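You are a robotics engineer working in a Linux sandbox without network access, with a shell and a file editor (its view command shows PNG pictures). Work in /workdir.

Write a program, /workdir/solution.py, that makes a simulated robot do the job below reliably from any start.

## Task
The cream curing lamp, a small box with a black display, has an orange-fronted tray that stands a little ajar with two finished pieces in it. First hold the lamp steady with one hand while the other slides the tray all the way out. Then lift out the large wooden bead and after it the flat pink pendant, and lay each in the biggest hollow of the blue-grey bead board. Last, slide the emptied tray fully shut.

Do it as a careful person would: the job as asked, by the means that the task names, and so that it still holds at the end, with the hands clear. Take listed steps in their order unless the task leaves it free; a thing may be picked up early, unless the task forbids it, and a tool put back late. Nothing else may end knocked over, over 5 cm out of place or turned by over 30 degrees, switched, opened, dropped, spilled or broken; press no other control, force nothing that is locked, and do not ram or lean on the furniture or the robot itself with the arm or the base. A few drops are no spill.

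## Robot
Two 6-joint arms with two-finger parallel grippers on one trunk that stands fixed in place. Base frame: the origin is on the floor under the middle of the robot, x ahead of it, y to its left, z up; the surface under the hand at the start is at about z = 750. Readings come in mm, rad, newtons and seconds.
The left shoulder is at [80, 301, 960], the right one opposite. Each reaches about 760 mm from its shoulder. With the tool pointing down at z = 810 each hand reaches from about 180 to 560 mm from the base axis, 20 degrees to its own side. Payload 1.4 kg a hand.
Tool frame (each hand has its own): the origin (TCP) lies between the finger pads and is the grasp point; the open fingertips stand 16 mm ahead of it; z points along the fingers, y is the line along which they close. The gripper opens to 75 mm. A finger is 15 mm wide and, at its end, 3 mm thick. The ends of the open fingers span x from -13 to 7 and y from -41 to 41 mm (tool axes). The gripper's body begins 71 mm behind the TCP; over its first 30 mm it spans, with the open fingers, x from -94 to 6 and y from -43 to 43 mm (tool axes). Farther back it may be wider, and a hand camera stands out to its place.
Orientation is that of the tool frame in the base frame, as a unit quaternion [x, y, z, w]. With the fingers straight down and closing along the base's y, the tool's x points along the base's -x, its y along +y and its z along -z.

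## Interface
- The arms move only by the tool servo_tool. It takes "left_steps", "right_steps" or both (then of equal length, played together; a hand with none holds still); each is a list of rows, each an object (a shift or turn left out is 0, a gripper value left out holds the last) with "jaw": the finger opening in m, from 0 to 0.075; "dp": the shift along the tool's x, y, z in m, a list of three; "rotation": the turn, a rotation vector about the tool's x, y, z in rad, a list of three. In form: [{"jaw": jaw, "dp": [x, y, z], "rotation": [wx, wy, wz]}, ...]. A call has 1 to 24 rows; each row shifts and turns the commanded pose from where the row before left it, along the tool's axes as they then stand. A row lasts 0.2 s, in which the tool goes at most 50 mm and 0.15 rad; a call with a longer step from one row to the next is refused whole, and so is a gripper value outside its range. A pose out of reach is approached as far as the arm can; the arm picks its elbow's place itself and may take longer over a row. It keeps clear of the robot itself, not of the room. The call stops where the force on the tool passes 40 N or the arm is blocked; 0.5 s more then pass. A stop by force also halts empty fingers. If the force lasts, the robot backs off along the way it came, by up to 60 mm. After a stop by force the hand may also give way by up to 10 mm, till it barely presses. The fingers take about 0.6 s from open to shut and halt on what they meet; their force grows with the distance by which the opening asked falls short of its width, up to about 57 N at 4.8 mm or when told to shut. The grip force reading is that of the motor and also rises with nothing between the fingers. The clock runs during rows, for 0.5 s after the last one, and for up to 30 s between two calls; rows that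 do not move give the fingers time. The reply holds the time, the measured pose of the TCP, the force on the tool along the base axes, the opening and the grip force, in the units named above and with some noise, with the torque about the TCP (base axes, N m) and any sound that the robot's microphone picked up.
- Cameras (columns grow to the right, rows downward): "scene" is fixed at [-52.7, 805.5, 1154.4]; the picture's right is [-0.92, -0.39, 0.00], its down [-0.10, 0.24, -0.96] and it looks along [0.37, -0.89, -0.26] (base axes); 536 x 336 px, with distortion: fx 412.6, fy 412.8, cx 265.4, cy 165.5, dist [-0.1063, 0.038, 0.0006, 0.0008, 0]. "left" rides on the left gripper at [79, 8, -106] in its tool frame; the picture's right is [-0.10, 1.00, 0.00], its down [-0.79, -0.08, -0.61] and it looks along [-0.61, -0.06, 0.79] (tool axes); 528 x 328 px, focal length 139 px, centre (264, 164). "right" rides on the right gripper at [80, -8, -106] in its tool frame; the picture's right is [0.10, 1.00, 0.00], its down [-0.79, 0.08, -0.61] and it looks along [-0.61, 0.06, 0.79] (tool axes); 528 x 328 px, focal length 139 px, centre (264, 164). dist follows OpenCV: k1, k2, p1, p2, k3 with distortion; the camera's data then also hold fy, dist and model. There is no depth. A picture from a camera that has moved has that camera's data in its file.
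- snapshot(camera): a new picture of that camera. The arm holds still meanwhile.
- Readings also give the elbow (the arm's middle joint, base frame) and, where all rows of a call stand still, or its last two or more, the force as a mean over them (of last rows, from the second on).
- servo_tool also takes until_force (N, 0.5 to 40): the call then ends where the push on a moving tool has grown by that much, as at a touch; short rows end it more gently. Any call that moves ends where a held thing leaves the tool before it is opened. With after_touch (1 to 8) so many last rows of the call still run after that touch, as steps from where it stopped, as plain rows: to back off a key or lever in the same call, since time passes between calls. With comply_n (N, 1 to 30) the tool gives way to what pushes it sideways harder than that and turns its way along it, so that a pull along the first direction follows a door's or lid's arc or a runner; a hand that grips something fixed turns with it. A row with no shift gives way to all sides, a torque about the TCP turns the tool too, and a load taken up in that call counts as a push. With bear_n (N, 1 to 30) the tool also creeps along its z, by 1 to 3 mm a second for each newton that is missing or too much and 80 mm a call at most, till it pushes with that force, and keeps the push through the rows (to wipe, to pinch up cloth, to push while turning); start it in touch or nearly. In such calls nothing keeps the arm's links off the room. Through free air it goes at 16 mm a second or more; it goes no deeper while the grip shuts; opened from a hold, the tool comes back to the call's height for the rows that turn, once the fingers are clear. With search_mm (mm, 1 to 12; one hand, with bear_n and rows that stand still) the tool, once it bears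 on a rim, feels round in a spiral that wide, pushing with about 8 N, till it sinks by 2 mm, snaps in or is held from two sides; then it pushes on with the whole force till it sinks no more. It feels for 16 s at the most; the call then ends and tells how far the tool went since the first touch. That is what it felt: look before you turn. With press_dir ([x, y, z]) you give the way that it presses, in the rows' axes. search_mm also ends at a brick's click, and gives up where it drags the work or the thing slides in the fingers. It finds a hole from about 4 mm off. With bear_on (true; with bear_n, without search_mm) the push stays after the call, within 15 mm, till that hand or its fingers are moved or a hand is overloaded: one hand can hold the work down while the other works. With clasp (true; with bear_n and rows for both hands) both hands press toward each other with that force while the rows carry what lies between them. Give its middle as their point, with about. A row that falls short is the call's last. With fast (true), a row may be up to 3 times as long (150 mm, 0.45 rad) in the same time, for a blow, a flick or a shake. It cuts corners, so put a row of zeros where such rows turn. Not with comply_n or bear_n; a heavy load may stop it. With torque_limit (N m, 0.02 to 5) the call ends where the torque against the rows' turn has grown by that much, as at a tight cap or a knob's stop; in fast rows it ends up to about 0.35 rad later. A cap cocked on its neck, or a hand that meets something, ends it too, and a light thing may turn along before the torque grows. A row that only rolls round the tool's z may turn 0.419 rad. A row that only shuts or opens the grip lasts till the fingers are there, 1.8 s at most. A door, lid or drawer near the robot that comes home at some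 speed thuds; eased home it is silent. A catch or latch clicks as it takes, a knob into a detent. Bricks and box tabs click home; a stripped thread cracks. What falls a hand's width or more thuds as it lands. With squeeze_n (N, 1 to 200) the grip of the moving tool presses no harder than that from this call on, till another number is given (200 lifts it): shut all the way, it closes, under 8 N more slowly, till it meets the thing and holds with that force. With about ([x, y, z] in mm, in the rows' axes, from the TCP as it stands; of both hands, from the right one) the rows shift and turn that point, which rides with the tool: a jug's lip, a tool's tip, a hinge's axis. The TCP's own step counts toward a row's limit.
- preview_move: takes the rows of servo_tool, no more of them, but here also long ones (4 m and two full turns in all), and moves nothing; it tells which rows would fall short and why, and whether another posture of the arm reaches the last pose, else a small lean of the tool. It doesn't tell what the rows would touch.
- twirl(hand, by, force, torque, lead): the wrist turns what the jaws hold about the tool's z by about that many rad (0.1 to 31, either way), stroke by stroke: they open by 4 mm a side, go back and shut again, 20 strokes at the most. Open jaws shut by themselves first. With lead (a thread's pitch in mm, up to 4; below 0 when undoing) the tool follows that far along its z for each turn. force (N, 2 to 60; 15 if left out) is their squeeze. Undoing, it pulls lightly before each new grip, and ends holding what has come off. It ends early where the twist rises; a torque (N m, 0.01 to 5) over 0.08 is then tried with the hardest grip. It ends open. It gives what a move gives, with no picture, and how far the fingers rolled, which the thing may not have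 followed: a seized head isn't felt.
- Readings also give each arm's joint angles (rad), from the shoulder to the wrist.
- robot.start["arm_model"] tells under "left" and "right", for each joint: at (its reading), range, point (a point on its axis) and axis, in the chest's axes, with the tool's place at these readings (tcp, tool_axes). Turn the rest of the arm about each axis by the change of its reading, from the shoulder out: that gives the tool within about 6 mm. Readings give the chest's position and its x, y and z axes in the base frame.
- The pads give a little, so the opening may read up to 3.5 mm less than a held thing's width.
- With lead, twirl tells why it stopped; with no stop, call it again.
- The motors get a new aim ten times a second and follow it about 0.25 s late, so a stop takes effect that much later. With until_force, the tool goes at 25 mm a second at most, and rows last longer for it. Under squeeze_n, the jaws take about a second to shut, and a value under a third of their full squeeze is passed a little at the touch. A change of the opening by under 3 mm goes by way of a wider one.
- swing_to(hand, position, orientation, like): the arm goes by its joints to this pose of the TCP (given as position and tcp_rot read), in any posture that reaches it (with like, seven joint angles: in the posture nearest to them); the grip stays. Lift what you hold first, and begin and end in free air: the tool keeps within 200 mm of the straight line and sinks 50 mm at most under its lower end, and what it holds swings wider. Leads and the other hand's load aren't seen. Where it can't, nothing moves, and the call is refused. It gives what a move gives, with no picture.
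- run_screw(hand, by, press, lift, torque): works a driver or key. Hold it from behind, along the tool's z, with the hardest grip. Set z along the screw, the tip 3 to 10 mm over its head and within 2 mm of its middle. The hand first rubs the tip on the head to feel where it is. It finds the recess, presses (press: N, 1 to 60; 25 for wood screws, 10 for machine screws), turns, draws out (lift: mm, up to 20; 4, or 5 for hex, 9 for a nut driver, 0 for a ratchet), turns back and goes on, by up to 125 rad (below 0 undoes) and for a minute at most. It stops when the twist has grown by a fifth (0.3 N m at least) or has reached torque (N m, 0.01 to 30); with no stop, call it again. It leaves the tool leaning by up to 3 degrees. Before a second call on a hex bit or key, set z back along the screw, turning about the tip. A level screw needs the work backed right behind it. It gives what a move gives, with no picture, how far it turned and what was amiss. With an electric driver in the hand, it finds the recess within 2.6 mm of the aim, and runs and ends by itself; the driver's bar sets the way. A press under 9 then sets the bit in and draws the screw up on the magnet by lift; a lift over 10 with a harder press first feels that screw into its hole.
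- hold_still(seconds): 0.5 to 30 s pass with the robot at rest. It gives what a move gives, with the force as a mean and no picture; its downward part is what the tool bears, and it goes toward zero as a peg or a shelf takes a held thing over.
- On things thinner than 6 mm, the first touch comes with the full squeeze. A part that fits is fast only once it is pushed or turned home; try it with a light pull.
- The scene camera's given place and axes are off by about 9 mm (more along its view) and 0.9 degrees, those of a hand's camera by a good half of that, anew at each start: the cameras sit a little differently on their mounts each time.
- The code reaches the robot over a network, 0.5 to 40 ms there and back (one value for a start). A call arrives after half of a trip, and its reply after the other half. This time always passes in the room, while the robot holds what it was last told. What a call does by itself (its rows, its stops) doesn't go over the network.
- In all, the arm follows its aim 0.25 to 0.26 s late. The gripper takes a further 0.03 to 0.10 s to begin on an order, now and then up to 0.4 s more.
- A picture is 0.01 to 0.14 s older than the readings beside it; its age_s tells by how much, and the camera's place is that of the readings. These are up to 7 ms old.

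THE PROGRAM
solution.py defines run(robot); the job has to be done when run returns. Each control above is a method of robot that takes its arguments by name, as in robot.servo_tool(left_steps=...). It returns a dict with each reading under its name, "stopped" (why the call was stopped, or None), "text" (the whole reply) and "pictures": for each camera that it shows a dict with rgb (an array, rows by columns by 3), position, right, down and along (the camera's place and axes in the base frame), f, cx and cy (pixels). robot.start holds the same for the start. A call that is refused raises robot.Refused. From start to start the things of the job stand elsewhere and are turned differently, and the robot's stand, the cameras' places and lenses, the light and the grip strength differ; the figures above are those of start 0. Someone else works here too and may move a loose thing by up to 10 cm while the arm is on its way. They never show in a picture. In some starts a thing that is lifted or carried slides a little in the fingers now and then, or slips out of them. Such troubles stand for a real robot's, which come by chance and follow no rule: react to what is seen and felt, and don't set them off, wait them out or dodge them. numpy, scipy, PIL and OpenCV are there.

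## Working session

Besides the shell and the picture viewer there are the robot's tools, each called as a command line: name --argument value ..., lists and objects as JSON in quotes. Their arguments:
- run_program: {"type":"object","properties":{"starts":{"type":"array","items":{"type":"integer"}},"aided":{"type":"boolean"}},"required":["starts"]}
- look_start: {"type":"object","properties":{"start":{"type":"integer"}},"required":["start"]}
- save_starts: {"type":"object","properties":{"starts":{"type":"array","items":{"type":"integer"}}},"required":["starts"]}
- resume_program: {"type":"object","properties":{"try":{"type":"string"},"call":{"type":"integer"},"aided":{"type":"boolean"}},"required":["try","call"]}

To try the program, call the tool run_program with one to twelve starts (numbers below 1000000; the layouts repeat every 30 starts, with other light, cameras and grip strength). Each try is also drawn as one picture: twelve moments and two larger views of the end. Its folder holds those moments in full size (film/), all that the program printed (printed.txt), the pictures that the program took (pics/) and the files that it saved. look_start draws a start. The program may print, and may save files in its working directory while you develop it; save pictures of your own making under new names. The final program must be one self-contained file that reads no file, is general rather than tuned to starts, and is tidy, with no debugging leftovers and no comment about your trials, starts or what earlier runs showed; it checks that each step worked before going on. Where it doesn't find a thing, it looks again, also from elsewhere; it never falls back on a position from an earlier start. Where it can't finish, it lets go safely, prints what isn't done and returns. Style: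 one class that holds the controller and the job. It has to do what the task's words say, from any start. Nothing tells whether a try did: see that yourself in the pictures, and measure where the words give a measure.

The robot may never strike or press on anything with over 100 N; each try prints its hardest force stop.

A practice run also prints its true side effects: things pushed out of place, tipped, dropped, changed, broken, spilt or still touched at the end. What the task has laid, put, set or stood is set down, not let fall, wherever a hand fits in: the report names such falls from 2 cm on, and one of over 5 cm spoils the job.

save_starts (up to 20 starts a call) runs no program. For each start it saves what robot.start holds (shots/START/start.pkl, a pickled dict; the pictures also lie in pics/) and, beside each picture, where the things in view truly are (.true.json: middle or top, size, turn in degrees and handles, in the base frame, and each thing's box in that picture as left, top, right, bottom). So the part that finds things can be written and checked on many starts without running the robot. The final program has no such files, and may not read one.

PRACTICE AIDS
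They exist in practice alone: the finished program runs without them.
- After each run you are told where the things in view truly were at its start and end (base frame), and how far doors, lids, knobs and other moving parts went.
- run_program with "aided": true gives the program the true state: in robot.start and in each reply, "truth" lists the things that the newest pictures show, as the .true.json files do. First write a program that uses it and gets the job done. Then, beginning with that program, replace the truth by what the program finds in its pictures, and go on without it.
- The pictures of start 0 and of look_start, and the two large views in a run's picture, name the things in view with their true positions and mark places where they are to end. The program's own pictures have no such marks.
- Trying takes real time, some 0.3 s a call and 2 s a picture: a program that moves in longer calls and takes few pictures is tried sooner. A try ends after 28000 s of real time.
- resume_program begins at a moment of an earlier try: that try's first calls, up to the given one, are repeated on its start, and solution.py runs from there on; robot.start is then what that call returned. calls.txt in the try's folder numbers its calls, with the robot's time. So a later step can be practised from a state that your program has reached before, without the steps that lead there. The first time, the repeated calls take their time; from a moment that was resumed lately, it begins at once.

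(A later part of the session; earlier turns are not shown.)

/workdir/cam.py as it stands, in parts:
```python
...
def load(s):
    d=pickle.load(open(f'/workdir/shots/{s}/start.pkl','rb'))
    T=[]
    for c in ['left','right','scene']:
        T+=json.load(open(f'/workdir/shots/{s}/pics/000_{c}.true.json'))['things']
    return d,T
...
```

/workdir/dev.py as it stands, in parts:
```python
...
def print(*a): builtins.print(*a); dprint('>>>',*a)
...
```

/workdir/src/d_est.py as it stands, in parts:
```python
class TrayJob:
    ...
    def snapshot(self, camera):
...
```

run_program --starts '[330,331,332,333,334,335,336,337,338,339]'

```text
start 330: the program ran to its end; ended at 317 s after 159 calls; force stops 0; side effects: none; picture: runs/060_start330/film.png
truly, at the start (base frame, mm): uv resin lamp middle [414.0, 198.0, 790.0], turned -105.0 degrees; uv lamp tray middle [374.0, 209.0, 768.0], slid to 20.0 (shut 0.0, open 95.0); large wooden bead middle [379.0, 230.0, 771.0], turned -106.0 degrees; near bead board big well top [577.0, -124.0, 754.0], turned -109.0 degrees; resin pendant middle [375.0, 193.0, 766.0], turned -106.0 degrees; uv lamp start key middle [375.0, 167.0, 829.0], slid to -0.0 (shut 0.0, open 2.0); uv resin lamp plug middle [488.0, 317.0, 771.0], turned -94.0 degrees; uv resin lamp cord middle [481.0, 290.0, 763.0]; white triangle scoop middle [526.0, -6.0, 770.0], turned 97.0 degrees; clear elastic spool middle [485.0, -196.0, 770.0], turned -110.0 degrees; near bead board middle [535.0, -109.0, 757.0], turned -109.0 degrees; resin pendant middle [563.0, 354.0, 752.0], turned -60.0 degrees; metal bangle middle [575.0, 260.0, 753.0], turned -90.0 degrees; resin pendant middle [573.0, 389.0, 752.0], turned -85.0 degrees
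truly, at the end (base frame, mm): uv resin lamp middle [414.0, 198.0, 790.0], turned -105.0 degrees; uv lamp tray middle [393.0, 204.0, 768.0], slid to -0.0 (shut 0.0, open 95.0); large wooden bead middle [566.0, -145.0, 761.0], turned -162.0 degrees; near bead board big well top [577.0, -124.0, 754.0], turned -109.0 degrees; resin pendant middle [579.0, -107.0, 756.0], turned -160.0 degrees; uv lamp start key middle [375.0, 167.0, 829.0], slid to -0.0 (shut 0.0, open 2.0); uv resin lamp plug middle [488.0, 317.0, 771.0], turned -94.0 degrees; uv resin lamp cord middle [481.0, 290.0, 763.0]; lid middle [555.0, -475.0, 815.0], turned -90.0 degrees; lid middle [555.0, -550.0, 815.0], turned -90.0 degrees; resin pendant middle [563.0, 354.0, 752.0], turned -60.0 degrees; jar of blue pony beads middle [555.0, -475.0, 784.0], turned -90.0 degrees; resin pendant middle [573.0, 389.0, 752.0], turned -85.0 degrees; clear elastic spool middle [485.0, -196.0, 770.0], turned -110.0 degrees; jar of lilac round beads middle [555.0, -550.0, 784.0], turned -90.0 degrees; metal bangle middle [575.0, 260.0, 753.0], turned -90.0 degrees
truly, parts that move: uv lamp tray slides from 0 (shut) to 95 (open) mm: 20 at the start, -0 to 95 on the way, -0 at the end; uv lamp start key slides from 0 (shut) to 2 (open) mm: -0 at the start, -0 to -0 on the way, -0 at the end; dial turns from 0 (shut) to 355 (open) degrees: 0 at the start, 0 to 0 on the way, 0 at the end; hair claw jaw turns from 0 (shut) to 38 (open) degrees: -0 at the start, -0 to -0 on the way, -0 at the end; cleaner start key slides from 0 (shut) to 2 (open) mm: -0 at the start, -0 to -0 on the way, -0 at the end; cleaner lid turns from 0 (shut) to 102 (open) degrees: -0 at the start, -0 to -0 on the way, -0 at the end; tweezer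 arm turns from 0 (shut) to 8 (open) degrees: -0 at the start, -0 to -0 on the way, -0 at the end
The job is done.

start 331: the program ran to its end; ended at 357 s after 170 calls; force stops 0; side effects: none; picture: runs/060_start331/film.png
truly, at the start (base frame, mm): uv resin lamp middle [409.0, 104.0, 790.0], turned 88.0 degrees; uv lamp tray middle [451.0, 103.0, 768.0], slid to 20.0 (shut 0.0, open 95.0); large wooden bead middle [450.0, 81.0, 771.0], turned 88.0 degrees; near bead board big well top [441.0, -141.0, 754.0], turned 81.0 degrees; resin pendant middle [446.0, 118.0, 766.0], turned 88.0 degrees; uv lamp start key middle [440.0, 143.0, 829.0], slid to -0.0 (shut 0.0, open 2.0); uv resin lamp plug middle [360.0, 6.0, 771.0], turned -90.0 degrees; uv resin lamp cord middle [306.0, 40.0, 778.0]; metal bangle middle [525.0, 210.0, 753.0], turned -90.0 degrees; resin pendant middle [513.0, 304.0, 752.0], turned -60.0 degrees; near bead board middle [485.0, -148.0, 757.0], turned 81.0 degrees; resin pendant middle [523.0, 339.0, 752.0], turned -85.0 degrees; clear elastic spool middle [518.0, -54.0, 770.0], turned 81.0 degrees; white triangle scoop middle [512.0, -248.0, 770.0], turned -73.0 degrees; hair claw jaw middle [526.0, -376.0, 767.0], turned to -0.0 degrees (shut 0.0, open 38.0); orange segment hair claw middle [527.0, -373.0, 757.0], turned -90.0 degrees
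truly, at the end (base frame, mm): uv resin lamp middle [409.0, 104.0, 790.0], turned 88.0 degrees; uv lamp tray middle [432.0, 103.0, 768.0], slid to 0.8 (shut 0.0, open 95.0); large wooden bead middle [443.0, -121.0, 761.0], turned 117.0 degrees; near bead board big well top [441.0, -141.0, 754.0], turned 81.0 degrees; resin pendant middle [436.0, -162.0, 756.0], turned 70.0 degrees; lid middle [505.0, -525.0, 815.0], turned -90.0 degrees; jar of blue pony beads middle [505.0, -525.0, 784.0], turned -90.0 degrees; lid middle [505.0, -600.0, 815.0], turned -90.0 degrees; hair claw jaw middle [526.0, -376.0, 767.0], turned to -0.0 degrees (shut 0.0, open 38.0); resin pendant middle [523.0, 339.0, 752.0], turned -85.0 degrees; uv lamp start key middle [440.0, 143.0, 829.0], slid to -0.0 (shut 0.0, open 2.0); resin pendant middle [513.0, 304.0, 752.0], turned -60.0 degrees; orange segment hair claw middle [527.0, -373.0, 757.0], turned -90.0 degrees; cotton drawstring pouch middle [535.0, -383.0, 752.0], its own corners [[474.0, -336.0, 756.0], [476.0, -434.0, 756.0], [587.0, -434.0, 750.0], [592.0, -345.0, 752.0]], 100% lying open; jar of lilac round beads middle [505.0, -600.0, 784.0], turned -90.0 degrees; white triangle scoop middle [512.0, -248.0, 770.0], turned -73.0 degrees
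truly, parts that move: uv lamp tray slides from 0 (shut) to 95 (open) mm: 20 at the start, 0.8 to 95 on the way, 0.8 at the end; uv lamp start key slides from 0 (shut) to 2 (open) mm: -0 at the start, -0 to -0 on the way, -0 at the end; hair claw jaw turns from 0 (shut) to 38 (open) degrees: -0 at the start, -0 to -0 on the way, -0 at the end; dial turns from 0 (shut) to 355 (open) degrees: 0 at the start, 0 to 0 on the way, 0 at the end; cleaner lid turns from 0 (shut) to 102 (open) degrees: -0 at the start, -0 to -0 on the way, -0 at the end; cleaner start key slides from 0 (shut) to 2 (open) mm: -0 at the start, -0 to -0 on the way, -0 at the end
The job is done.

start 332: the program ran to its end; ended at 440 s after 223 calls; force stops 0; side effects: none; picture: runs/060_start332/film.png
truly, at the start (base frame, mm): uv resin lamp middle [336.0, 67.0, 790.0], turned -148.0 degrees; uv lamp tray middle [314.0, 102.0, 768.0], slid to 20.0 (shut 0.0, open 95.0); large wooden bead middle [332.0, 114.0, 771.0], turned -148.0 degrees; near bead board big well top [518.0, -226.0, 754.0], turned -162.0 degrees; resin pendant middle [304.0, 90.0, 766.0], turned -148.0 degrees; uv lamp start key middle [286.0, 71.0, 829.0], slid to -0.0 (shut 0.0, open 2.0); uv resin lamp plug middle [412.0, -35.0, 771.0], turned -79.0 degrees; uv resin lamp cord middle [417.0, -22.0, 775.0]; clear elastic spool middle [405.0, -195.0, 770.0], turned -163.0 degrees; near bead board middle [504.0, -183.0, 757.0], turned -162.0 degrees; metal bangle middle [575.0, 210.0, 753.0], turned -90.0 degrees; resin pendant middle [563.0, 305.0, 752.0], turned -60.0 degrees; white triangle scoop middle [581.0, -114.0, 770.0], turned 44.0 degrees; resin pendant middle [573.0, 339.0,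 752.0], turned -85.0 degrees
truly, at the end (base frame, mm): uv resin lamp middle [336.0, 67.0, 790.0], turned -148.0 degrees; uv lamp tray middle [324.0, 86.0, 768.0], slid to -0.0 (shut 0.0, open 95.0); large wooden bead middle [487.0, -235.0, 761.0], turned 96.0 degrees; near bead board big well top [518.0, -226.0, 754.0], turned -162.0 degrees; resin pendant middle [523.0, -222.0, 756.0], turned -125.0 degrees; clear elastic spool middle [405.0, -195.0, 770.0], turned -163.0 degrees; lid middle [555.0, -525.0, 815.0], turned -90.0 degrees; jar of blue pony beads middle [555.0, -525.0, 784.0], turned -90.0 degrees; lid middle [555.0, -600.0, 815.0], turned -90.0 degrees; hair claw jaw middle [576.0, -376.0, 767.0], turned to -0.0 degrees (shut 0.0, open 38.0); uv lamp start key middle [286.0, 71.0, 829.0], slid to -0.0 (shut 0.0, open 2.0); orange segment hair claw middle [577.0, -373.0, 757.0], turned -90.0 degrees; cotton drawstring pouch middle [585.0, -383.0, 752.0], its own corners [[524.0, -336.0, 756.0], [526.0, -434.0, 756.0], [637.0, -434.0, 750.0], [642.0, -345.0, 752.0]], 100% lying open; jar of lilac round beads middle [555.0, -600.0, 784.0], turned -90.0 degrees; resin pendant middle [573.0, 339.0, 752.0], turned -85.0 degrees; resin pendant middle [563.0, 305.0, 752.0], turned -60.0 degrees
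truly, parts that move: uv lamp tray slides from 0 (shut) to 95 (open) mm: 20 at the start, -0 to 95 on the way, -0 at the end; uv lamp start key slides from 0 (shut) to 2 (open) mm: -0 at the start, -0 to -0 on the way, -0 at the end; dial turns from 0 (shut) to 355 (open) degrees: 0 at the start, 0 to 0 on the way, 0 at the end; hair claw jaw turns from 0 (shut) to 38 (open) degrees: -0 at the start, -0 to -0 on the way, -0 at the end; cleaner start key slides from 0 (shut) to 2 (open) mm: -0 at the start, -0 to -0 on the way, -0 at the end; tweezer arm turns from 0 (shut) to 8 (open) degrees: -0 at the start, -0 to -0 on the way, -0 at the end
Trouble: the pendant is no longer where it was.
The job is done.

start 333: the program ran to its end; ended at 282 s after 153 calls; force stops 0; side effects: none; picture: runs/060_start333/film.png
truly, at the start (base frame, mm): uv resin lamp middle [364.0, 181.0, 790.0], turned -177.0 degrees; uv lamp tray middle [362.0, 223.0, 768.0], slid to 20.0 (shut 0.0, open 95.0); large wooden bead middle [384.0, 223.0, 771.0], turned -178.0 degrees; near bead board big well top [557.0, -36.0, 754.0], turned -52.0 degrees; resin pendant middle [347.0, 217.0, 766.0], turned -178.0 degrees; uv lamp start key middle [322.0, 209.0, 829.0], slid to -0.0 (shut 0.0, open 2.0); white triangle scoop middle [431.0, -15.0, 770.0], turned 154.0 degrees; resin pendant middle [563.0, 404.0, 752.0], turned -60.0 degrees; resin pendant middle [573.0, 439.0, 752.0], turned -85.0 degrees; uv resin lamp plug middle [467.0, 134.0, 780.0], turned -95.0 degrees; metal bangle middle [575.0, 310.0, 753.0], turned -90.0 degrees; near bead board middle [522.0, -63.0, 757.0], turned -52.0 degrees; clear elastic spool middle [568.0, -152.0, 770.0],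 turned -53.0 degrees; dial middle [560.0, 720.0, 798.0], turned to 0.0 degrees (shut 0.0, open 355.0); kitchen timer middle [560.0, 720.0, 767.0], turned -90.0 degrees; finger ring middle [719.0, 534.0, 760.0], turned -50.0 degrees
truly, at the end (base frame, mm): uv resin lamp middle [365.0, 180.0, 790.0], turned -177.0 degrees; uv lamp tray middle [363.0, 202.0, 768.0], slid to -0.0 (shut 0.0, open 95.0); large wooden bead middle [538.0, -13.0, 761.0], turned 137.0 degrees; near bead board big well top [557.0, -36.0, 754.0], turned -52.0 degrees; resin pendant middle [555.0, -47.0, 756.0], turned 116.0 degrees; uv lamp start key middle [323.0, 208.0, 829.0], slid to -0.0 (shut 0.0, open 2.0); lid middle [555.0, -425.0, 815.0], turned -90.0 degrees; lid middle [555.0, -500.0, 815.0], turned -90.0 degrees; jar of blue pony beads middle [555.0, -425.0, 784.0], turned -90.0 degrees; jar of lilac round beads middle [555.0, -500.0, 784.0], turned -90.0 degrees; resin pendant middle [563.0, 404.0, 752.0], turned -60.0 degrees; resin pendant middle [573.0, 439.0, 752.0], turned -85.0 degrees; uv resin lamp plug middle [469.0, 133.0, 780.0], turned -97.0 degrees; metal bangle middle [575.0, 310.0, 753.0], turned -90.0 degrees; hair claw jaw middle [576.0, -276.0, 767.0], turned to -0.0 degrees (shut 0.0, open 38.0); orange segment hair claw middle [577.0, -273.0, 757.0], turned -90.0 degrees
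truly, parts that move: uv lamp tray slides from 0 (shut) to 95 (open) mm: 20 at the start, -0 to 95 on the way, -0 at the end; uv lamp start key slides from 0 (shut) to 2 (open) mm: -0 at the start, -0 to -0 on the way, -0 at the end; dial turns from 0 (shut) to 355 (open) degrees: 0 at the start, 0 to 0 on the way, 0 at the end; hair claw jaw turns from 0 (shut) to 38 (open) degrees: -0 at the start, -0 to -0 on the way, -0 at the end; tweezer arm turns from 0 (shut) to 8 (open) degrees: -0 at the start, -0 to -0 on the way, -0 at the end; cleaner start key slides from 0 (shut) to 2 (open) mm: -0 at the start, -0 to -0 on the way, -0 at the end
The job is done.

start 334: the program ran to its end; ended at 338 s after 166 calls; force stops 0; side effects: none; picture: runs/060_start334/film.png
truly, at the start (base frame, mm): uv resin lamp middle [346.0, -50.0, 790.0], turned -147.0 degrees; uv lamp tray middle [324.0, -14.0, 768.0], slid to 20.0 (shut 0.0, open 95.0); large wooden bead middle [342.0, -2.0, 771.0], turned -147.0 degrees; near bead board big well top [274.0, -318.0, 754.0], turned -2.0 degrees; resin pendant middle [314.0, -27.0, 766.0], turned -147.0 degrees; uv lamp start key middle [297.0, -46.0, 829.0], slid to -0.0 (shut 0.0, open 2.0); uv resin lamp cord middle [465.0, -81.0, 774.0]; clear elastic spool middle [370.0, -385.0, 770.0], turned -3.0 degrees; near bead board middle [272.0, -363.0, 757.0], turned -2.0 degrees; uv resin lamp plug middle [537.0, -84.0, 771.0], turned -136.0 degrees; white triangle scoop middle [176.0, -402.0, 770.0], turned -156.0 degrees; metal bangle middle [555.0, -187.0, 753.0], turned -135.0 degrees; resin pendant middle [613.0, -112.0, 752.0], turned -105.0 degrees; cleaner start key middle [660.0, -295.0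, 801.0], slid to -0.0 (shut 0.0, open 2.0); resin pendant middle [645.0, -95.0, 752.0], turned -130.0 degrees
truly, at the end (base frame, mm): uv resin lamp middle [346.0, -49.0, 790.0], turned -147.0 degrees; uv lamp tray middle [335.0, -31.0, 768.0], slid to -0.0 (shut 0.0, open 95.0); large wooden bead middle [305.0, -320.0, 761.0], turned 81.0 degrees; near bead board big well top [274.0, -318.0, 754.0], turned -2.0 degrees; resin pendant middle [262.0, -319.0, 756.0], turned 79.0 degrees; white triangle scoop middle [176.0, -402.0, 770.0], turned -156.0 degrees; near bead board middle [272.0, -363.0, 757.0], turned -2.0 degrees; clear elastic spool middle [370.0, -385.0, 770.0], turned -3.0 degrees; hair claw jaw middle [142.0, -602.0, 767.0], turned to -0.0 degrees (shut 0.0, open 38.0); pouch drawstring middle [211.0, -611.0, 753.0]; orange segment hair claw middle [144.0, -601.0, 757.0], turned -135.0 degrees; cotton drawstring pouch middle [143.0, -614.0, 752.0], its own corners [[133.0, -537.0, 756.0], [65.0, -608.0, 756.0], [144.0, -687.0, 750.0], [211.0, -627.0, 752.0]], 100% lying open; pouch drawstring middle [124.0, -684.0, 752.0]; lid middle [21.0, -693.0, 815.0], turned -135.0 degrees; long steel tweezers middle [530.0, -602.0, 780.0], turned 2.0 degrees; brown bead strand middle [177.0, -743.0, 760.0]
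truly, parts that move: uv lamp tray slides from 0 (shut) to 95 (open) mm: 20 at the start, -0 to 95 on the way, -0 at the end; uv lamp start key slides from 0 (shut) to 2 (open) mm: -0 at the start, -0 to -0 on the way, -0 at the end; cleaner start key slides from 0 (shut) to 2 (open) mm: -0 at the start, -0 to -0 on the way, -0 at the end; tweezer arm turns from 0 (shut) to 8 (open) degrees: -0 at the start, -0 to -0 on the way, -0 at the end; hair claw jaw turns from 0 (shut) to 38 (open) degrees: -0 at the start, -0 to -0 on the way, -0 at the end; dial turns from 0 (shut) to 355 (open) degrees: 0 at the start, 0 to 0 on the way, 0 at the end; cleaner lid turns from 0 (shut) to 102 (open) degrees: -0 at the start, -0 to -0 on the way, -0 at the end
The job is done.

start 335: the program ran to its end; ended at 162 s after 70 calls; force stops 0; side effects: none; picture: runs/060_start335/film.png
truly, at the start (base frame, mm): uv resin lamp middle [391.0, -95.0, 790.0], turned 119.0 degrees; uv lamp tray middle [424.0, -77.0, 768.0], slid to 15.5 (shut 0.0, open 95.0); large wooden bead middle [438.0, -94.0, 771.0], turned 116.0 degrees; near bead board big well top [236.0, -440.0, 754.0], turned 152.0 degrees; resin pendant middle [416.0, -65.0, 766.0], turned 119.0 degrees; uv lamp start key middle [398.0, -45.0, 829.0], slid to -0.0 (shut 0.0, open 2.0); clear elastic spool middle [180.0, -338.0, 770.0], turned 151.0 degrees; near bead board middle [257.0, -400.0, 757.0], turned 152.0 degrees; white triangle scoop middle [361.0, -407.0, 770.0], turned -2.0 degrees; uv resin lamp cord middle [433.0, -113.0, 770.0]; uv resin lamp plug middle [541.0, -81.0, 773.0], turned -114.0 degrees; metal bangle middle [555.0, -187.0, 753.0], turned -135.0 degrees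; cleaner start key middle [660.0, -295.0, 801.0], slid to -0.0 (shut 0.0, open 2.0); resin pendant middle [613.0, -112.0, 752.0], turned -105.0 degrees; pouch drawstring middle [211.0, -611.0, 753.0]; hair claw jaw middle [142.0, -602.0, 767.0], turned to -0.0 degrees (shut 0.0, open 38.0)
truly, at the end (base frame, mm): uv resin lamp middle [392.0, -95.0, 790.0], turned 119.0 degrees; uv lamp tray middle [425.0, -76.0, 768.0], slid to 16.1 (shut 0.0, open 95.0); large wooden bead middle [439.0, -94.0, 771.0], turned 116.0 degrees; near bead board big well top [236.0, -440.0, 754.0], turned 152.0 degrees; resin pendant middle [416.0, -64.0, 766.0], turned 119.0 degrees; near bead board middle [257.0, -400.0, 757.0], turned 152.0 degrees; clear elastic spool middle [180.0, -338.0, 770.0], turned 151.0 degrees; white triangle scoop middle [361.0, -407.0, 770.0], turned -2.0 degrees; hair claw jaw middle [142.0, -602.0, 767.0], turned to -0.0 degrees (shut 0.0, open 38.0); pouch drawstring middle [211.0, -611.0, 753.0]; orange segment hair claw middle [144.0, -601.0, 757.0], turned -135.0 degrees; cotton drawstring pouch middle [143.0, -614.0, 752.0], its own corners [[133.0, -537.0, 756.0], [65.0, -608.0, 756.0], [144.0, -687.0, 750.0], [211.0, -627.0, 752.0]], 100% lying open; pouch drawstring middle [124.0, -684.0, 752.0]; lid middle [21.0, -693.0, 815.0], turned -135.0 degrees; brown bead strand middle [177.0, -743.0, 760.0]; long steel tweezers middle [530.0, -602.0, 780.0], turned 2.0 degrees
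truly, parts that move: uv lamp tray slides from 0 (shut) to 95 (open) mm: 15.5 at the start, 15.1 to 16.7 on the way, 16.1 at the end; uv lamp start key slides from 0 (shut) to 2 (open) mm: -0 at the start, -0 to -0 on the way, -0 at the end; cleaner start key slides from 0 (shut) to 2 (open) mm: -0 at the start, -0 to -0 on the way, -0 at the end; hair claw jaw turns from 0 (shut) to 38 (open) degrees: -0 at the start, -0 to -0 on the way, -0 at the end; tweezer arm turns from 0 (shut) to 8 (open) degrees: -0 at the start, -0 to -0 on the way, -0 at the end; cleaner lid turns from 0 (shut) to 102 (open) degrees: -0 at the start, -0 to -0 on the way, -0 at the end
Trouble: the tray does not slide.
Trouble: the tray does not slide.
Not done: slide the tray out; lay the bead in the big hollow; lay the pendant in the big hollow; shut the tray; see that the bead still lies in the big hollow; see that the pendant still lies in the big hollow.

start 336: the program ran to its end; ended at 316 s after 152 calls; force stops 0; side effects: none; picture: runs/060_start336/film.png
truly, at the start (base frame, mm): uv resin lamp middle [383.0, 171.0, 790.0], turned -5.0 degrees; uv lamp tray middle [380.0, 129.0, 768.0], slid to 20.0 (shut 0.0, open 95.0); large wooden bead middle [358.0, 131.0, 771.0], turned -5.0 degrees; near bead board big well top [443.0, -68.0, 754.0], turned 23.0 degrees; resin pendant middle [395.0, 133.0, 766.0], turned -5.0 degrees; white triangle scoop middle [391.0, -186.0, 770.0], turned -130.0 degrees; near bead board middle [461.0, -109.0, 757.0], turned 23.0 degrees; uv lamp start key middle [421.0, 138.0, 829.0], slid to -0.0 (shut 0.0, open 2.0); uv resin lamp cord middle [346.0, 287.0, 769.0]; uv resin lamp plug middle [440.0, 320.0,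 771.0], turned -90.0 degrees; clear elastic spool middle [558.0, -87.0, 770.0], turned 23.0 degrees; hair claw jaw middle [526.0, -326.0, 767.0], turned to -0.0 degrees (shut 0.0, open 38.0); metal bangle middle [525.0, 260.0, 753.0], turned -90.0 degrees; orange segment hair claw middle [527.0, -323.0, 757.0], turned -90.0 degrees; resin pendant middle [513.0, 354.0, 752.0], turned -60.0 degrees; pouch drawstring middle [581.0, -283.0, 753.0]
truly, at the end (base frame, mm): uv resin lamp middle [383.0, 171.0, 790.0], turned -5.0 degrees; uv lamp tray middle [381.0, 149.0, 768.0], slid to -0.0 (shut 0.0, open 95.0); large wooden bead middle [413.0, -81.0, 761.0], turned 26.0 degrees; near bead board big well top [443.0, -67.0, 754.0], turned 23.0 degrees; resin pendant middle [453.0, -66.0, 756.0], turned -41.0 degrees; uv resin lamp cord middle [346.0, 287.0, 769.0]; uv resin lamp plug middle [440.0, 320.0, 771.0], turned -90.0 degrees; lid middle [505.0, -475.0, 815.0], turned -90.0 degrees; lid middle [505.0, -550.0, 815.0], turned -90.0 degrees; jar of blue pony beads middle [505.0, -475.0, 784.0], turned -90.0 degrees; white triangle scoop middle [391.0, -185.0, 770.0], turned -131.0 degrees; resin pendant middle [513.0, 354.0, 752.0], turned -60.0 degrees; jar of lilac round beads middle [505.0, -550.0, 784.0], turned -90.0 degrees; resin pendant middle [523.0, 389.0, 752.0], turned -85.0 degrees; uv lamp start key middle [421.0, 138.0, 829.0], slid to -0.0 (shut 0.0, open 2.0); hair claw jaw middle [526.0, -326.0, 767.0], turned to -0.0 degrees (shut 0.0, open 38.0)
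truly, parts that move: uv lamp tray slides from 0 (shut) to 95 (open) mm: 20 at the start, -0 to 95 on the way, -0 at the end; uv lamp start key slides from 0 (shut) to 2 (open) mm: -0 at the start, -0 to -0 on the way, -0 at the end; hair claw jaw turns from 0 (shut) to 38 (open) degrees: -0 at the start, -0 to -0 on the way, -0 at the end; dial turns from 0 (shut) to 355 (open) degrees: 0 at the start, 0 to 0 on the way, 0 at the end; cleaner start key slides from 0 (shut) to 2 (open) mm: -0 at the start, -0 to -0 on the way, -0 at the end
The job is done.

start 337: the program ran to its end; ended at 433 s after 217 calls; force stops 0; side effects: none; picture: runs/060_start337/film.png
truly, at the start (base frame, mm): uv resin lamp middle [556.0, 127.0, 790.0], turned -127.0 degrees; uv lamp tray middle [522.0, 152.0, 768.0], slid to 20.0 (shut 0.0, open 95.0); large wooden bead middle [535.0, 170.0, 771.0], turned -127.0 degrees; near bead board big well top [613.0, -147.0, 754.0], turned -135.0 degrees; resin pendant middle [517.0, 137.0, 766.0], turned -127.0 degrees; uv lamp start key middle [508.0, 113.0, 829.0], slid to -0.0 (shut 0.0, open 2.0); clear elastic spool middle [500.0, -173.0, 770.0], turned -135.0 degrees; hair claw jaw middle [425.0, -249.0, 767.0], turned to -0.0 degrees (shut 0.0, open 38.0); orange segment hair claw middle [427.0, -248.0, 757.0], turned -135.0 degrees; cotton drawstring pouch middle [426.0, -260.0, 752.0], its own corners [[416.0, -184.0, 756.0], [348.0, -255.0, 756.0], [427.0, -333.0, 750.0], [493.0, -274.0, 752.0]], 100% lying open; lid middle [304.0, -339.0, 815.0], turned -135.0 degrees; near bead board middle [582.0, -116.0, 757.0], turned -135.0 degrees; jar of blue pony beads middle [304.0, -339.0, 784.0],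 turned -135.0 degrees; pouch drawstring middle [407.0, -331.0, 752.0]; white triangle scoop middle [618.0, -19.0, 770.0], turned 71.0 degrees; lid middle [251.0, -392.0, 815.0], turned -135.0 degrees
truly, at the end (base frame, mm): uv resin lamp middle [556.0, 127.0, 790.0], turned -127.0 degrees; uv lamp tray middle [538.0, 140.0, 768.0], slid to -0.0 (shut 0.0, open 95.0); large wooden bead middle [590.0, -169.0, 761.0], turned 119.0 degrees; near bead board big well top [613.0, -147.0, 754.0], turned -135.0 degrees; resin pendant middle [612.0, -142.0, 756.0], turned 145.0 degrees; lid middle [251.0, -392.0, 815.0], turned -135.0 degrees; lid middle [304.0, -339.0, 815.0], turned -135.0 degrees; jar of lilac round beads middle [251.0, -392.0, 784.0], turned -135.0 degrees; jar of blue pony beads middle [304.0, -339.0, 784.0], turned -135.0 degrees; teaspoon middle [318.0, -410.0, 757.0], turned -131.0 degrees; kitchen scale middle [184.0, -559.0, 759.0], turned -135.0 degrees; kitchen scale tare button middle [84.0, -537.0, 769.0], slid to -0.0 (shut 0.0, open 2.0); pouch drawstring middle [407.0, -331.0, 752.0]; lid middle [368.0, -658.0, 815.0], turned -135.0 degrees; jade bead strand middle [431.0, -545.0, 760.0]; ash pearl box middle [478.0, -494.0, 769.0], turned -134.0 degrees
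truly, parts that move: uv lamp tray slides from 0 (shut) to 95 (open) mm: 20 at the start, -0 to 95 on the way, -0 at the end; uv lamp start key slides from 0 (shut) to 2 (open) mm: -0 at the start, -0 to -0 on the way, -0 at the end; hair claw jaw turns from 0 (shut) to 38 (open) degrees: -0 at the start, -0 to -0 on the way, -0 at the end; press ram slides from -1 (shut) to 19 (open) mm: 0 at the start, 0 to 0 on the way, 0 at the end; press lever turns from 0 (shut) to 76 (open) degrees: -0 at the start, -0 to -0 on the way, -0 at the end; cleaner start key slides from 0 (shut) to 2 (open) mm: -0 at the start, -0 to -0 on the way, -0 at the end; tweezer arm turns from 0 (shut) to 8 (open) degrees: -0 at the start, -0 to -0 on the way, -0 at the end; kitchen scale tare button slides from 0 (shut) to 2 (open) mm: -0 at the start, -0 to -0 on the way, -0 at the end
The job is done.

start 338: the program ran to its end; ended at 301 s after 146 calls; force stops 0; side effects: none; picture: runs/060_start338/film.png
truly, at the start (base frame, mm): uv resin lamp middle [358.0, 205.0, 794.0], turned 9.0 degrees; uv lamp tray middle [364.0, 165.0, 769.0], slid to 21.0 (shut 0.0, open 95.0); near bead board big well top [471.0, -116.0, 754.0], turned 95.0 degrees; resin pendant middle [381.0, 157.0, 766.0], turned 10.0 degrees; uv lamp start key middle [402.0, 179.0, 831.0], slid to -0.0 (shut 0.0, open 2.0); uv resin lamp cord middle [367.0, 282.0, 761.0]; uv resin lamp plug middle [440.0, 318.0, 771.0], turned -91.0 degrees; clear elastic spool middle [525.0, -13.0, 770.0], turned 95.0 degrees; near bead board middle [516.0, -112.0, 757.0], turned 95.0 degrees; metal bangle middle [525.0, 260.0, 753.0], turned -90.0 degrees; resin pendant middle [513.0, 354.0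, 752.0], turned -60.0 degrees; white triangle scoop middle [567.0, -202.0, 770.0], turned -59.0 degrees; resin pendant middle [523.0, 389.0, 752.0], turned -85.0 degrees; hair claw jaw middle [526.0, -326.0, 767.0], turned to -0.0 degrees (shut 0.0, open 38.0); orange segment hair claw middle [527.0, -323.0, 757.0], turned -90.0 degrees; cotton drawstring pouch middle [535.0, -333.0, 752.0], its own corners [[474.0, -286.0, 756.0], [476.0, -384.0, 756.0], [587.0, -384.0, 750.0], [592.0, -295.0, 752.0]], 100% lying open
truly, at the end (base frame, mm): uv resin lamp middle [357.0, 205.0, 793.0], turned 10.0 degrees; uv lamp tray middle [361.0, 184.0, 770.0], slid to 0.0 (shut 0.0, open 95.0); large wooden bead middle [471.0, -139.0, 761.0], turned -60.0 degrees; near bead board big well top [471.0, -116.0, 754.0], turned 95.0 degrees; resin pendant middle [473.0, -96.0, 756.0], turned -62.0 degrees; uv resin lamp cord middle [367.0, 283.0, 761.0]; uv resin lamp plug middle [440.0, 318.0, 771.0], turned -92.0 degrees; lid middle [505.0, -475.0, 815.0], turned -90.0 degrees; uv lamp start key middle [402.0, 180.0, 830.0], slid to -0.0 (shut 0.0, open 2.0); lid middle [505.0, -550.0, 815.0], turned -90.0 degrees; jar of blue pony beads middle [505.0, -475.0, 784.0], turned -90.0 degrees; resin pendant middle [513.0, 354.0, 752.0], turned -60.0 degrees; resin pendant middle [523.0, 389.0, 752.0], turned -85.0 degrees; jar of lilac round beads middle [505.0, -550.0, 784.0], turned -90.0 degrees; hair claw jaw middle [526.0, -326.0, 767.0], turned to -0.0 degrees (shut 0.0, open 38.0); orange segment hair claw middle [527.0, -323.0, 757.0], turned -90.0 degrees
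truly, parts that move: uv lamp tray slides from 0 (shut) to 95 (open) mm: 21 at the start, -0 to 95 on the way, 0 at the end; uv lamp start key slides from 0 (shut) to 2 (open) mm: -0 at the start, -0 to -0 on the way, -0 at the end; hair claw jaw turns from 0 (shut) to 38 (open) degrees: -0 at the start, -0 to -0 on the way, -0 at the end; dial turns from 0 (shut) to 355 (open) degrees: 0 at the start, 0 to 0 on the way, 0 at the end; tweezer arm turns from 0 (shut) to 8 (open) degrees: -0 at the start, -0 to -0 on the way, -0 at the end; cleaner start key slides from 0 (shut) to 2 (open) mm: -0 at the start, -0 to -0 on the way, -0 at the end; cleaner lid turns from 0 (shut) to 102 (open) degrees: -0 at the start, -0 to -0 on the way, -0 at the end
The job is done.

start 339: the program ran to its end; ended at 285 s after 141 calls; force stops 0; side effects: none; picture: runs/060_start339/film.png
truly, at the start (base frame, mm): uv resin lamp middle [294.0, 137.0, 790.0], turned -5.0 degrees; uv lamp tray middle [290.0, 95.0, 768.0], slid to 20.1 (shut 0.0, open 95.0); large wooden bead middle [268.0, 96.0, 771.0], turned -4.0 degrees; near bead board big well top [439.0, -104.0, 754.0], turned 14.0 degrees; resin pendant middle [306.0, 99.0, 766.0], turned -4.0 degrees; uv lamp start key middle [331.0, 103.0, 829.0], slid to -0.0 (shut 0.0, open 2.0); uv resin lamp cord middle [324.0, 265.0, 761.0]; uv resin lamp plug middle [434.0, 316.0, 771.0], turned -91.0 degrees; metal bangle middle [525.0, 260.0, 753.0], turned -90.0 degrees; white triangle scoop middle [369.0, -211.0, 770.0], turned -140.0 degrees; resin pendant middle [513.0, 355.0, 752.0], turned -60.0 degrees; near bead board middle [450.0, -147.0, 757.0], turned 14.0 degrees; resin pendant middle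 [523.0, 389.0, 752.0], turned -85.0 degrees; cleaner start key middle [675.0, 258.0, 801.0], slid to -0.0 (shut 0.0, open 2.0); clear elastic spool middle [550.0, -141.0, 770.0], turned 14.0 degrees; hair claw jaw middle [526.0, -326.0, 767.0], turned to -0.0 degrees (shut 0.0, open 38.0)
truly, at the end (base frame, mm): uv resin lamp middle [294.0, 137.0, 790.0], turned -5.0 degrees; uv lamp tray middle [292.0, 115.0, 768.0], slid to -0.0 (shut 0.0, open 95.0); large wooden bead middle [408.0, -113.0, 761.0], turned 15.0 degrees; near bead board big well top [439.0, -104.0, 754.0], turned 14.0 degrees; resin pendant middle [451.0, -108.0, 756.0], turned -90.0 degrees; uv resin lamp cord middle [324.0, 265.0, 761.0]; uv resin lamp plug middle [434.0, 316.0, 771.0], turned -91.0 degrees; lid middle [505.0, -475.0, 815.0], turned -90.0 degrees; white triangle scoop middle [369.0, -211.0, 770.0], turned -140.0 degrees; lid middle [505.0, -550.0, 815.0], turned -90.0 degrees; jar of blue pony beads middle [505.0, -475.0, 784.0], turned -90.0 degrees; jar of lilac round beads middle [505.0, -550.0, 784.0], turned -90.0 degrees; resin pendant middle [513.0, 355.0, 752.0], turned -60.0 degrees; uv lamp start key middle [331.0, 103.0, 829.0], slid to -0.0 (shut 0.0, open 2.0); resin pendant middle [523.0, 389.0, 752.0], turned -85.0 degrees; hair claw jaw middle [526.0, -326.0, 767.0], turned to -0.0 degrees (shut 0.0, open 38.0)
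truly, parts that move: uv lamp tray slides from 0 (shut) to 95 (open) mm: 20.1 at the start, -0 to 95 on the way, -0 at the end; uv lamp start key slides from 0 (shut) to 2 (open) mm: -0 at the start, -0 to -0 on the way, -0 at the end; cleaner start key slides from 0 (shut) to 2 (open) mm: -0 at the start, -0 to -0 on the way, -0 at the end; hair claw jaw turns from 0 (shut) to 38 (open) degrees: -0 at the start, -0 to -0 on the way, -0 at the end; dial turns from 0 (shut) to 355 (open) degrees: 0 at the start, 0 to 0 on the way, 0 at the end
The job is done.
```

View /workdir/runs/060_start335/film.png

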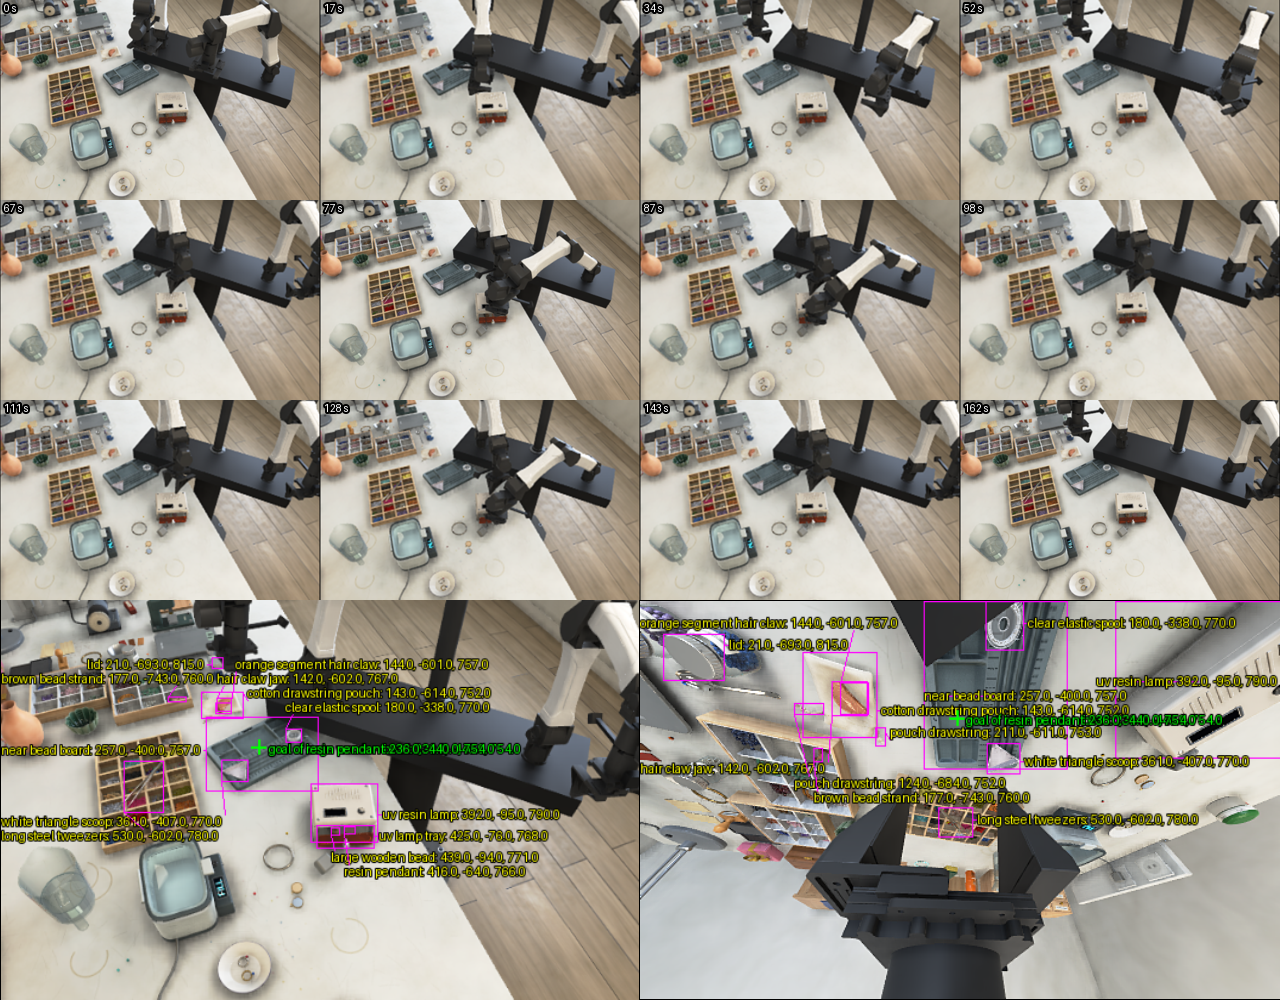

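View /workdir/runs/060_start331/film.png

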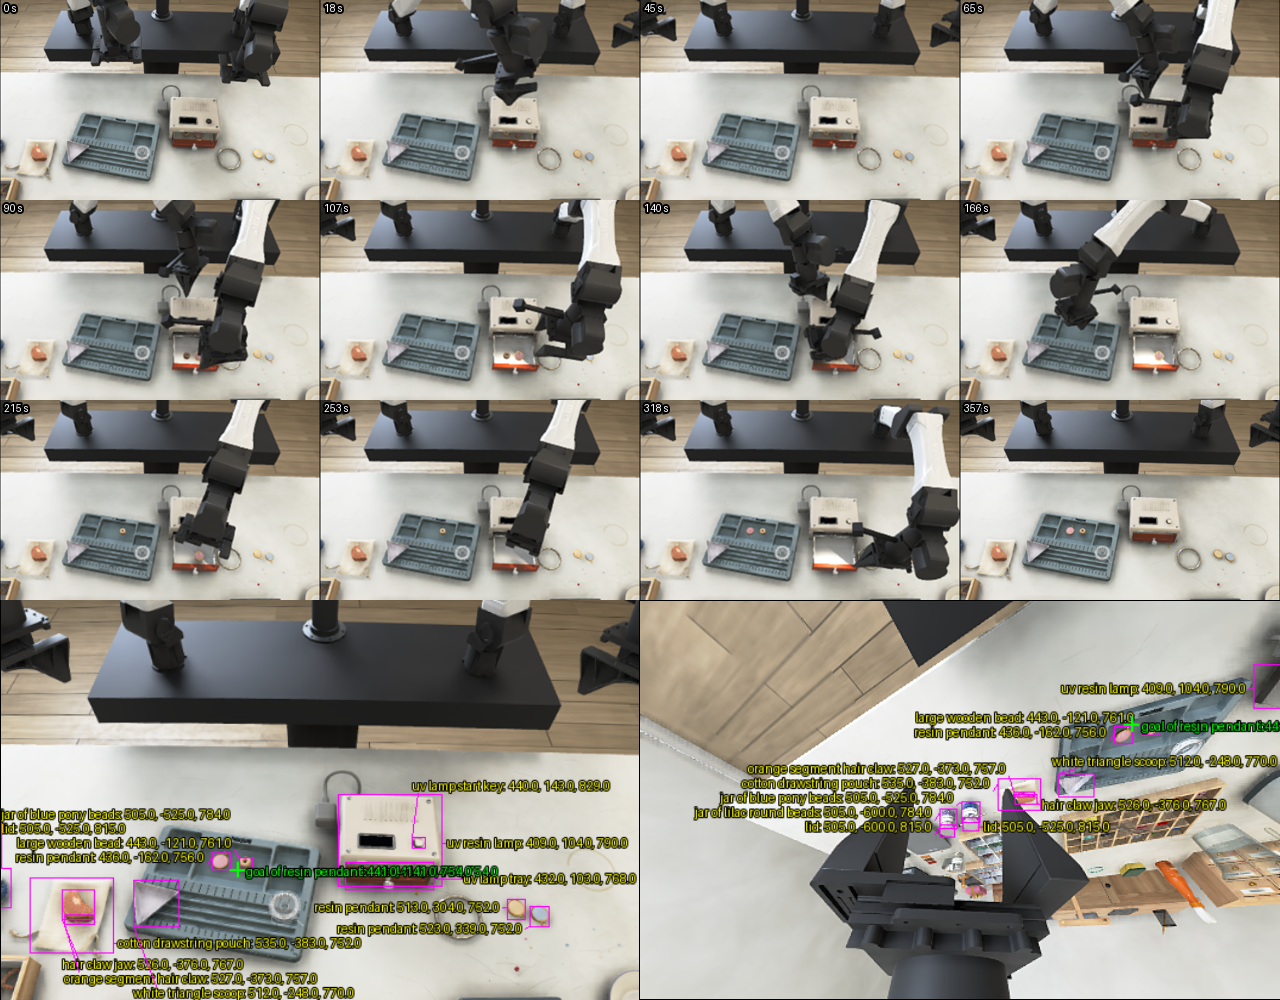

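```bash
cd /workdir && sed -n 20,26p runs/052_start327/calls.txt && cat > solution.py <<'E'
def run(robot):
    for i in range(16):
        r=robot.hold_still(seconds=10)
        print(r['time_s'],r['right_contact_force'],[(t['centre'],t.get('tilt')) for t in robot.snapshot(camera='left')['truth']+robot.snapshot(camera='right')['truth'] if 'plug' in t['name'] or t['name']=='uv resin lamp'][:2])
E
```

```text
20 55.9 s servo_tool
21 57.0 s servo_tool
22 59.6 s servo_tool
23 63.5 s servo_tool
24 63.6 s snapshot
25 65.2 s servo_tool
26 65.2 s snapshot
```

resume_program --try "052_start327" --call 24 --aided true

```text
start 327: the program ran to its end; ended at 233 s after 48 calls; force stops 0; side effects: uv lamp plug tipped; uv lamp is still touched; picture: runs/061_start327/film.png
truly, at the start (base frame, mm): uv resin lamp middle [322.0, -11.0, 790.0], turned 153.0 degrees; uv lamp tray middle [341.0, 27.0, 768.0], slid to 20.0 (shut 0.0, open 95.0); large wooden bead middle [361.0, 17.0, 771.0], turned 153.0 degrees; near bead board big well top [274.0, -395.0, 754.0], turned -180.0 degrees; resin pendant middle [325.0, 29.0, 766.0], turned 153.0 degrees; uv lamp start key middle [300.0, 34.0, 829.0], slid to -0.0 (shut 0.0, open 2.0); uv resin lamp plug middle [281.0, -137.0, 771.0], turned -134.0 degrees; uv resin lamp cord middle [303.0, -133.0, 770.0]; white triangle scoop middle [368.0, -307.0, 770.0], turned 26.0 degrees; near bead board middle [274.0, -350.0, 757.0], turned -180.0 degrees; clear elastic spool middle [175.0, -332.0, 770.0], turned 180.0 degrees; metal bangle middle [555.0, -117.0, 753.0], turned -135.0 degrees; resin pendant middle [613.0, -41.0, 752.0], turned -105.0 degrees; cleaner start key middle [660.0, -224.0, 801.0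], slid to -0.0 (shut 0.0, open 2.0)
truly, at the end (base frame, mm): uv resin lamp middle [323.0, -10.0, 790.0], turned 153.0 degrees; uv lamp tray middle [342.0, 27.0, 768.0], slid to 20.3 (shut 0.0, open 95.0); large wooden bead middle [362.0, 17.0, 771.0], turned 153.0 degrees; near bead board big well top [274.0, -395.0, 754.0], turned -180.0 degrees; resin pendant middle [326.0, 30.0, 766.0], turned 153.0 degrees; uv lamp start key middle [301.0, 35.0, 829.0], slid to -0.0 (shut 0.0, open 2.0); uv resin lamp plug middle [283.0, -100.0, 774.0], turned 136.0 degrees; uv resin lamp cord middle [303.0, -135.0, 763.0]; white triangle scoop middle [368.0, -307.0, 770.0], turned 26.0 degrees; metal bangle middle [555.0, -117.0, 753.0], turned -135.0 degrees; resin pendant middle [613.0, -41.0, 752.0], turned -105.0 degrees; near bead board middle [274.0, -350.0, 757.0], turned -180.0 degrees; resin pendant middle [645.0, -24.0, 752.0], turned -130.0 degrees; clear elastic spool middle [175.0, -332.0, 770.0], turned 180.0 degrees; cleaner start key middle [660.0, -224.0, 801.0], slid to -0.0 (shut 0.0, open 2.0)
truly, parts that move: uv lamp tray slides from 0 (shut) to 95 (open) mm: 20 at the start, 20 to 20.3 on the way, 20.3 at the end; uv lamp start key slides from 0 (shut) to 2 (open) mm: -0 at the start, -0 to -0 on the way, -0 at the end; cleaner start key slides from 0 (shut) to 2 (open) mm: -0 at the start, -0 to -0 on the way, -0 at the end; tweezer arm turns from 0 (shut) to 8 (open) degrees: -0 at the start, -0 to -0 on the way, -0 at the end
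74.1 [-2.1, -1.7, 9.8] [([322.0, -11.0, 790.0], 0), ([281.0, -137.0, 771.0], 1)]
84.7 [-2.5, -2.2, 10.1] [([322.0, -11.0, 790.0], 0), ([281.0, -137.0, 771.0], 1)]
95.3 [-2.8, -3.7, 10.2] [([322.0, -11.0, 790.0], 0), ([281.0, -137.0, 771.0], 1)]
106.0 [-2.9, -2.0, 10.6] [([322.0, -10.0, 790.0], 0), ([283.0, -100.0, 774.0], 171)]
116.6 [-2.4, -3.3, 11.0] [([322.0, -10.0, 790.0], 0), ([283.0, -100.0, 774.0], 171)]
127.2 [-2.4, -2.3, 10.8] [([322.0, -10.0, 790.0], 0), ([283.0, -100.0, 774.0], 171)]
137.8 [-3.0, -2.6, 10.4] [([322.0, -10.0, 790.0], 0), ([283.0, -100.0, 774.0], 171)]
148.4 [-2.6, -2.1, 11.1] [([322.0, -10.0, 790.0], 0), ([283.0, -100.0, 774.0], 171)]
159.0 [-2.8, -2.3, 9.9] [([322.0, -10.0, 790.0], 0), ([283.0, -100.0, 774.0], 171)]
169.6 [-2.7, -2.1, 10.7] [([322.0, -10.0, 790.0], 0), ([283.0, -100.0, 774.0], 171)]
180.2 [-3.2, -2.0, 10.7] [([323.0, -10.0, 790.0], 0), ([283.0, -100.0, 774.0], 171)]
190.8 [-2.7, -2.2, 11.2] [([323.0, -10.0, 790.0], 0), ([283.0, -100.0, 774.0], 171)]
201.5 [-2.9, -2.7, 10.9] [([323.0, -10.0, 790.0], 0), ([283.0, -100.0, 774.0], 171)]
212.1 [-2.7, -2.3, 10.8] [([323.0, -10.0, 790.0], 0), ([283.0, -100.0, 774.0], 171)]
222.7 [-2.6, -3.1, 9.6] [([323.0, -10.0, 790.0], 0), ([283.0, -100.0, 774.0], 171)]
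233.3 [-3.2, -2.8, 10.1] [([323.0, -10.0, 790.0], 0), ([283.0, -100.0, 774.0], 171)]
```

```bash
cd /workdir && cp final_v1.py solution.py && cmp solution.py runs/060_start330/solution.py && echo "restored: identical to the version tried on 330-339"; diff -r src src_bak9 && echo "src unchanged"; cat > t76.py <<'E'
import pickle,sys,numpy as np
log=pickle.load(open(f'/workdir/runs/{sys.argv[1]}/log.pkl','rb'))
t=0
for i,(n,k,r) in enumerate(log):
    if n=='note': print('      --',k['tag'],k['hand'])
    if n in('state','note','piece') or 'time_s' not in r: continue
    if float(sys.argv[2])<r['time_s']<float(sys.argv[3]):
        h='left' if 'left_steps' in k else 'right' if 'right_steps' in k else ''
        print(i,n,h,len(k.get(h+'_steps',[])),'t %.1f (+%.1f)'%(r['time_s'],r['time_s']-t),'zl %.0f zr %.0f'%(r['left_position'][2],r['right_position'][2]))
    t=r['time_s']
E
python3 t76.py 052_start327 55 143 | head -80
```

```text
restored: identical to the version tried on 330-339
src unchanged
31 servo_tool right 1 t 55.9 (+1.4) zl 994 zr 882
32 servo_tool right 3 t 57.0 (+1.1) zl 994 zr 867
33 servo_tool right 10 t 59.6 (+2.6) zl 994 zr 848
      -- hold right
35 servo_tool left 17 t 63.5 (+3.9) zl 873 zr 848
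38 servo_tool left 4 t 65.2 (+1.7) zl 840 zr 848
41 servo_tool left 3 t 66.7 (+1.5) zl 830 zr 848
42 servo_tool left 6 t 68.4 (+1.7) zl 811 zr 848
      -- hook left
44 servo_tool left 9 t 70.8 (+2.4) zl 807 zr 848
      -- under way left
46 servo_tool left 16 t 74.5 (+3.7) zl 808 zr 848
47 servo_tool left 11 t 77.3 (+2.8) zl 808 zr 848
      -- leaned left
49 servo_tool left 5 t 78.8 (+1.5) zl 807 zr 848
50 servo_tool left 8 t 81.0 (+2.2) zl 871 zr 848
51 servo_tool right 8 t 83.2 (+2.2) zl 871 zr 871
52 servo_tool right 24 t 88.5 (+5.3) zl 872 zr 945
53 servo_tool right 16 t 92.3 (+3.8) zl 872 zr 994
54 servo_tool left 7 t 94.5 (+2.2) zl 936 zr 994
57 servo_tool left 6 t 96.7 (+2.2) zl 875 zr 994
58 hold_still  0 t 98.7 (+2.0) zl 875 zr 994
64 servo_tool left 12 t 105.8 (+7.1) zl 941 zr 995
67 servo_tool left 12 t 109.8 (+4.0) zl 872 zr 995
71 servo_tool right 24 t 115.7 (+5.9) zl 872 zr 888
74 servo_tool right 1 t 117.1 (+1.4) zl 872 zr 887
75 servo_tool right 3 t 118.2 (+1.1) zl 872 zr 868
76 servo_tool right 8 t 120.4 (+2.2) zl 872 zr 852
      -- hold right
80 servo_tool left 6 t 122.4 (+2.0) zl 816 zr 852
84 servo_tool left 4 t 123.9 (+1.5) zl 803 zr 852
85 servo_tool left 1 t 124.7 (+0.8) zl 800 zr 852
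86 servo_tool left 1 t 125.4 (+0.7) zl 799 zr 852
87 servo_tool left 3 t 126.6 (+1.2) zl 791 zr 852
88 servo_tool left 6 t 128.3 (+1.7) zl 784 zr 852
      -- lower left
90 servo_tool left 1 t 129.1 (+0.8) zl 784 zr 852
      -- pick left
92 servo_tool left 1 t 131.0 (+1.9) zl 783 zr 852
      -- gripped left
94 servo_tool left 5 t 132.6 (+1.6) zl 798 zr 852
95 servo_tool left 8 t 134.7 (+2.1) zl 872 zr 852
96 servo_tool right 8 t 136.9 (+2.2) zl 872 zr 874
97 servo_tool right 24 t 142.2 (+5.3) zl 872 zr 993
      -- lower left
      -- lay left
      -- lower right
      -- pick right
      -- gripped right
      -- lower right
      -- lower right
      -- lower right
      -- lay right
      -- hold right
      -- lower left
      -- pick left
      -- gripped left
      -- lower left
      -- lower left
      -- lay left
      -- lower right
      -- pick right
      -- gripped right
      -- lower right
      -- lower right
      -- lay right
      -- front left
      -- leaned left
```

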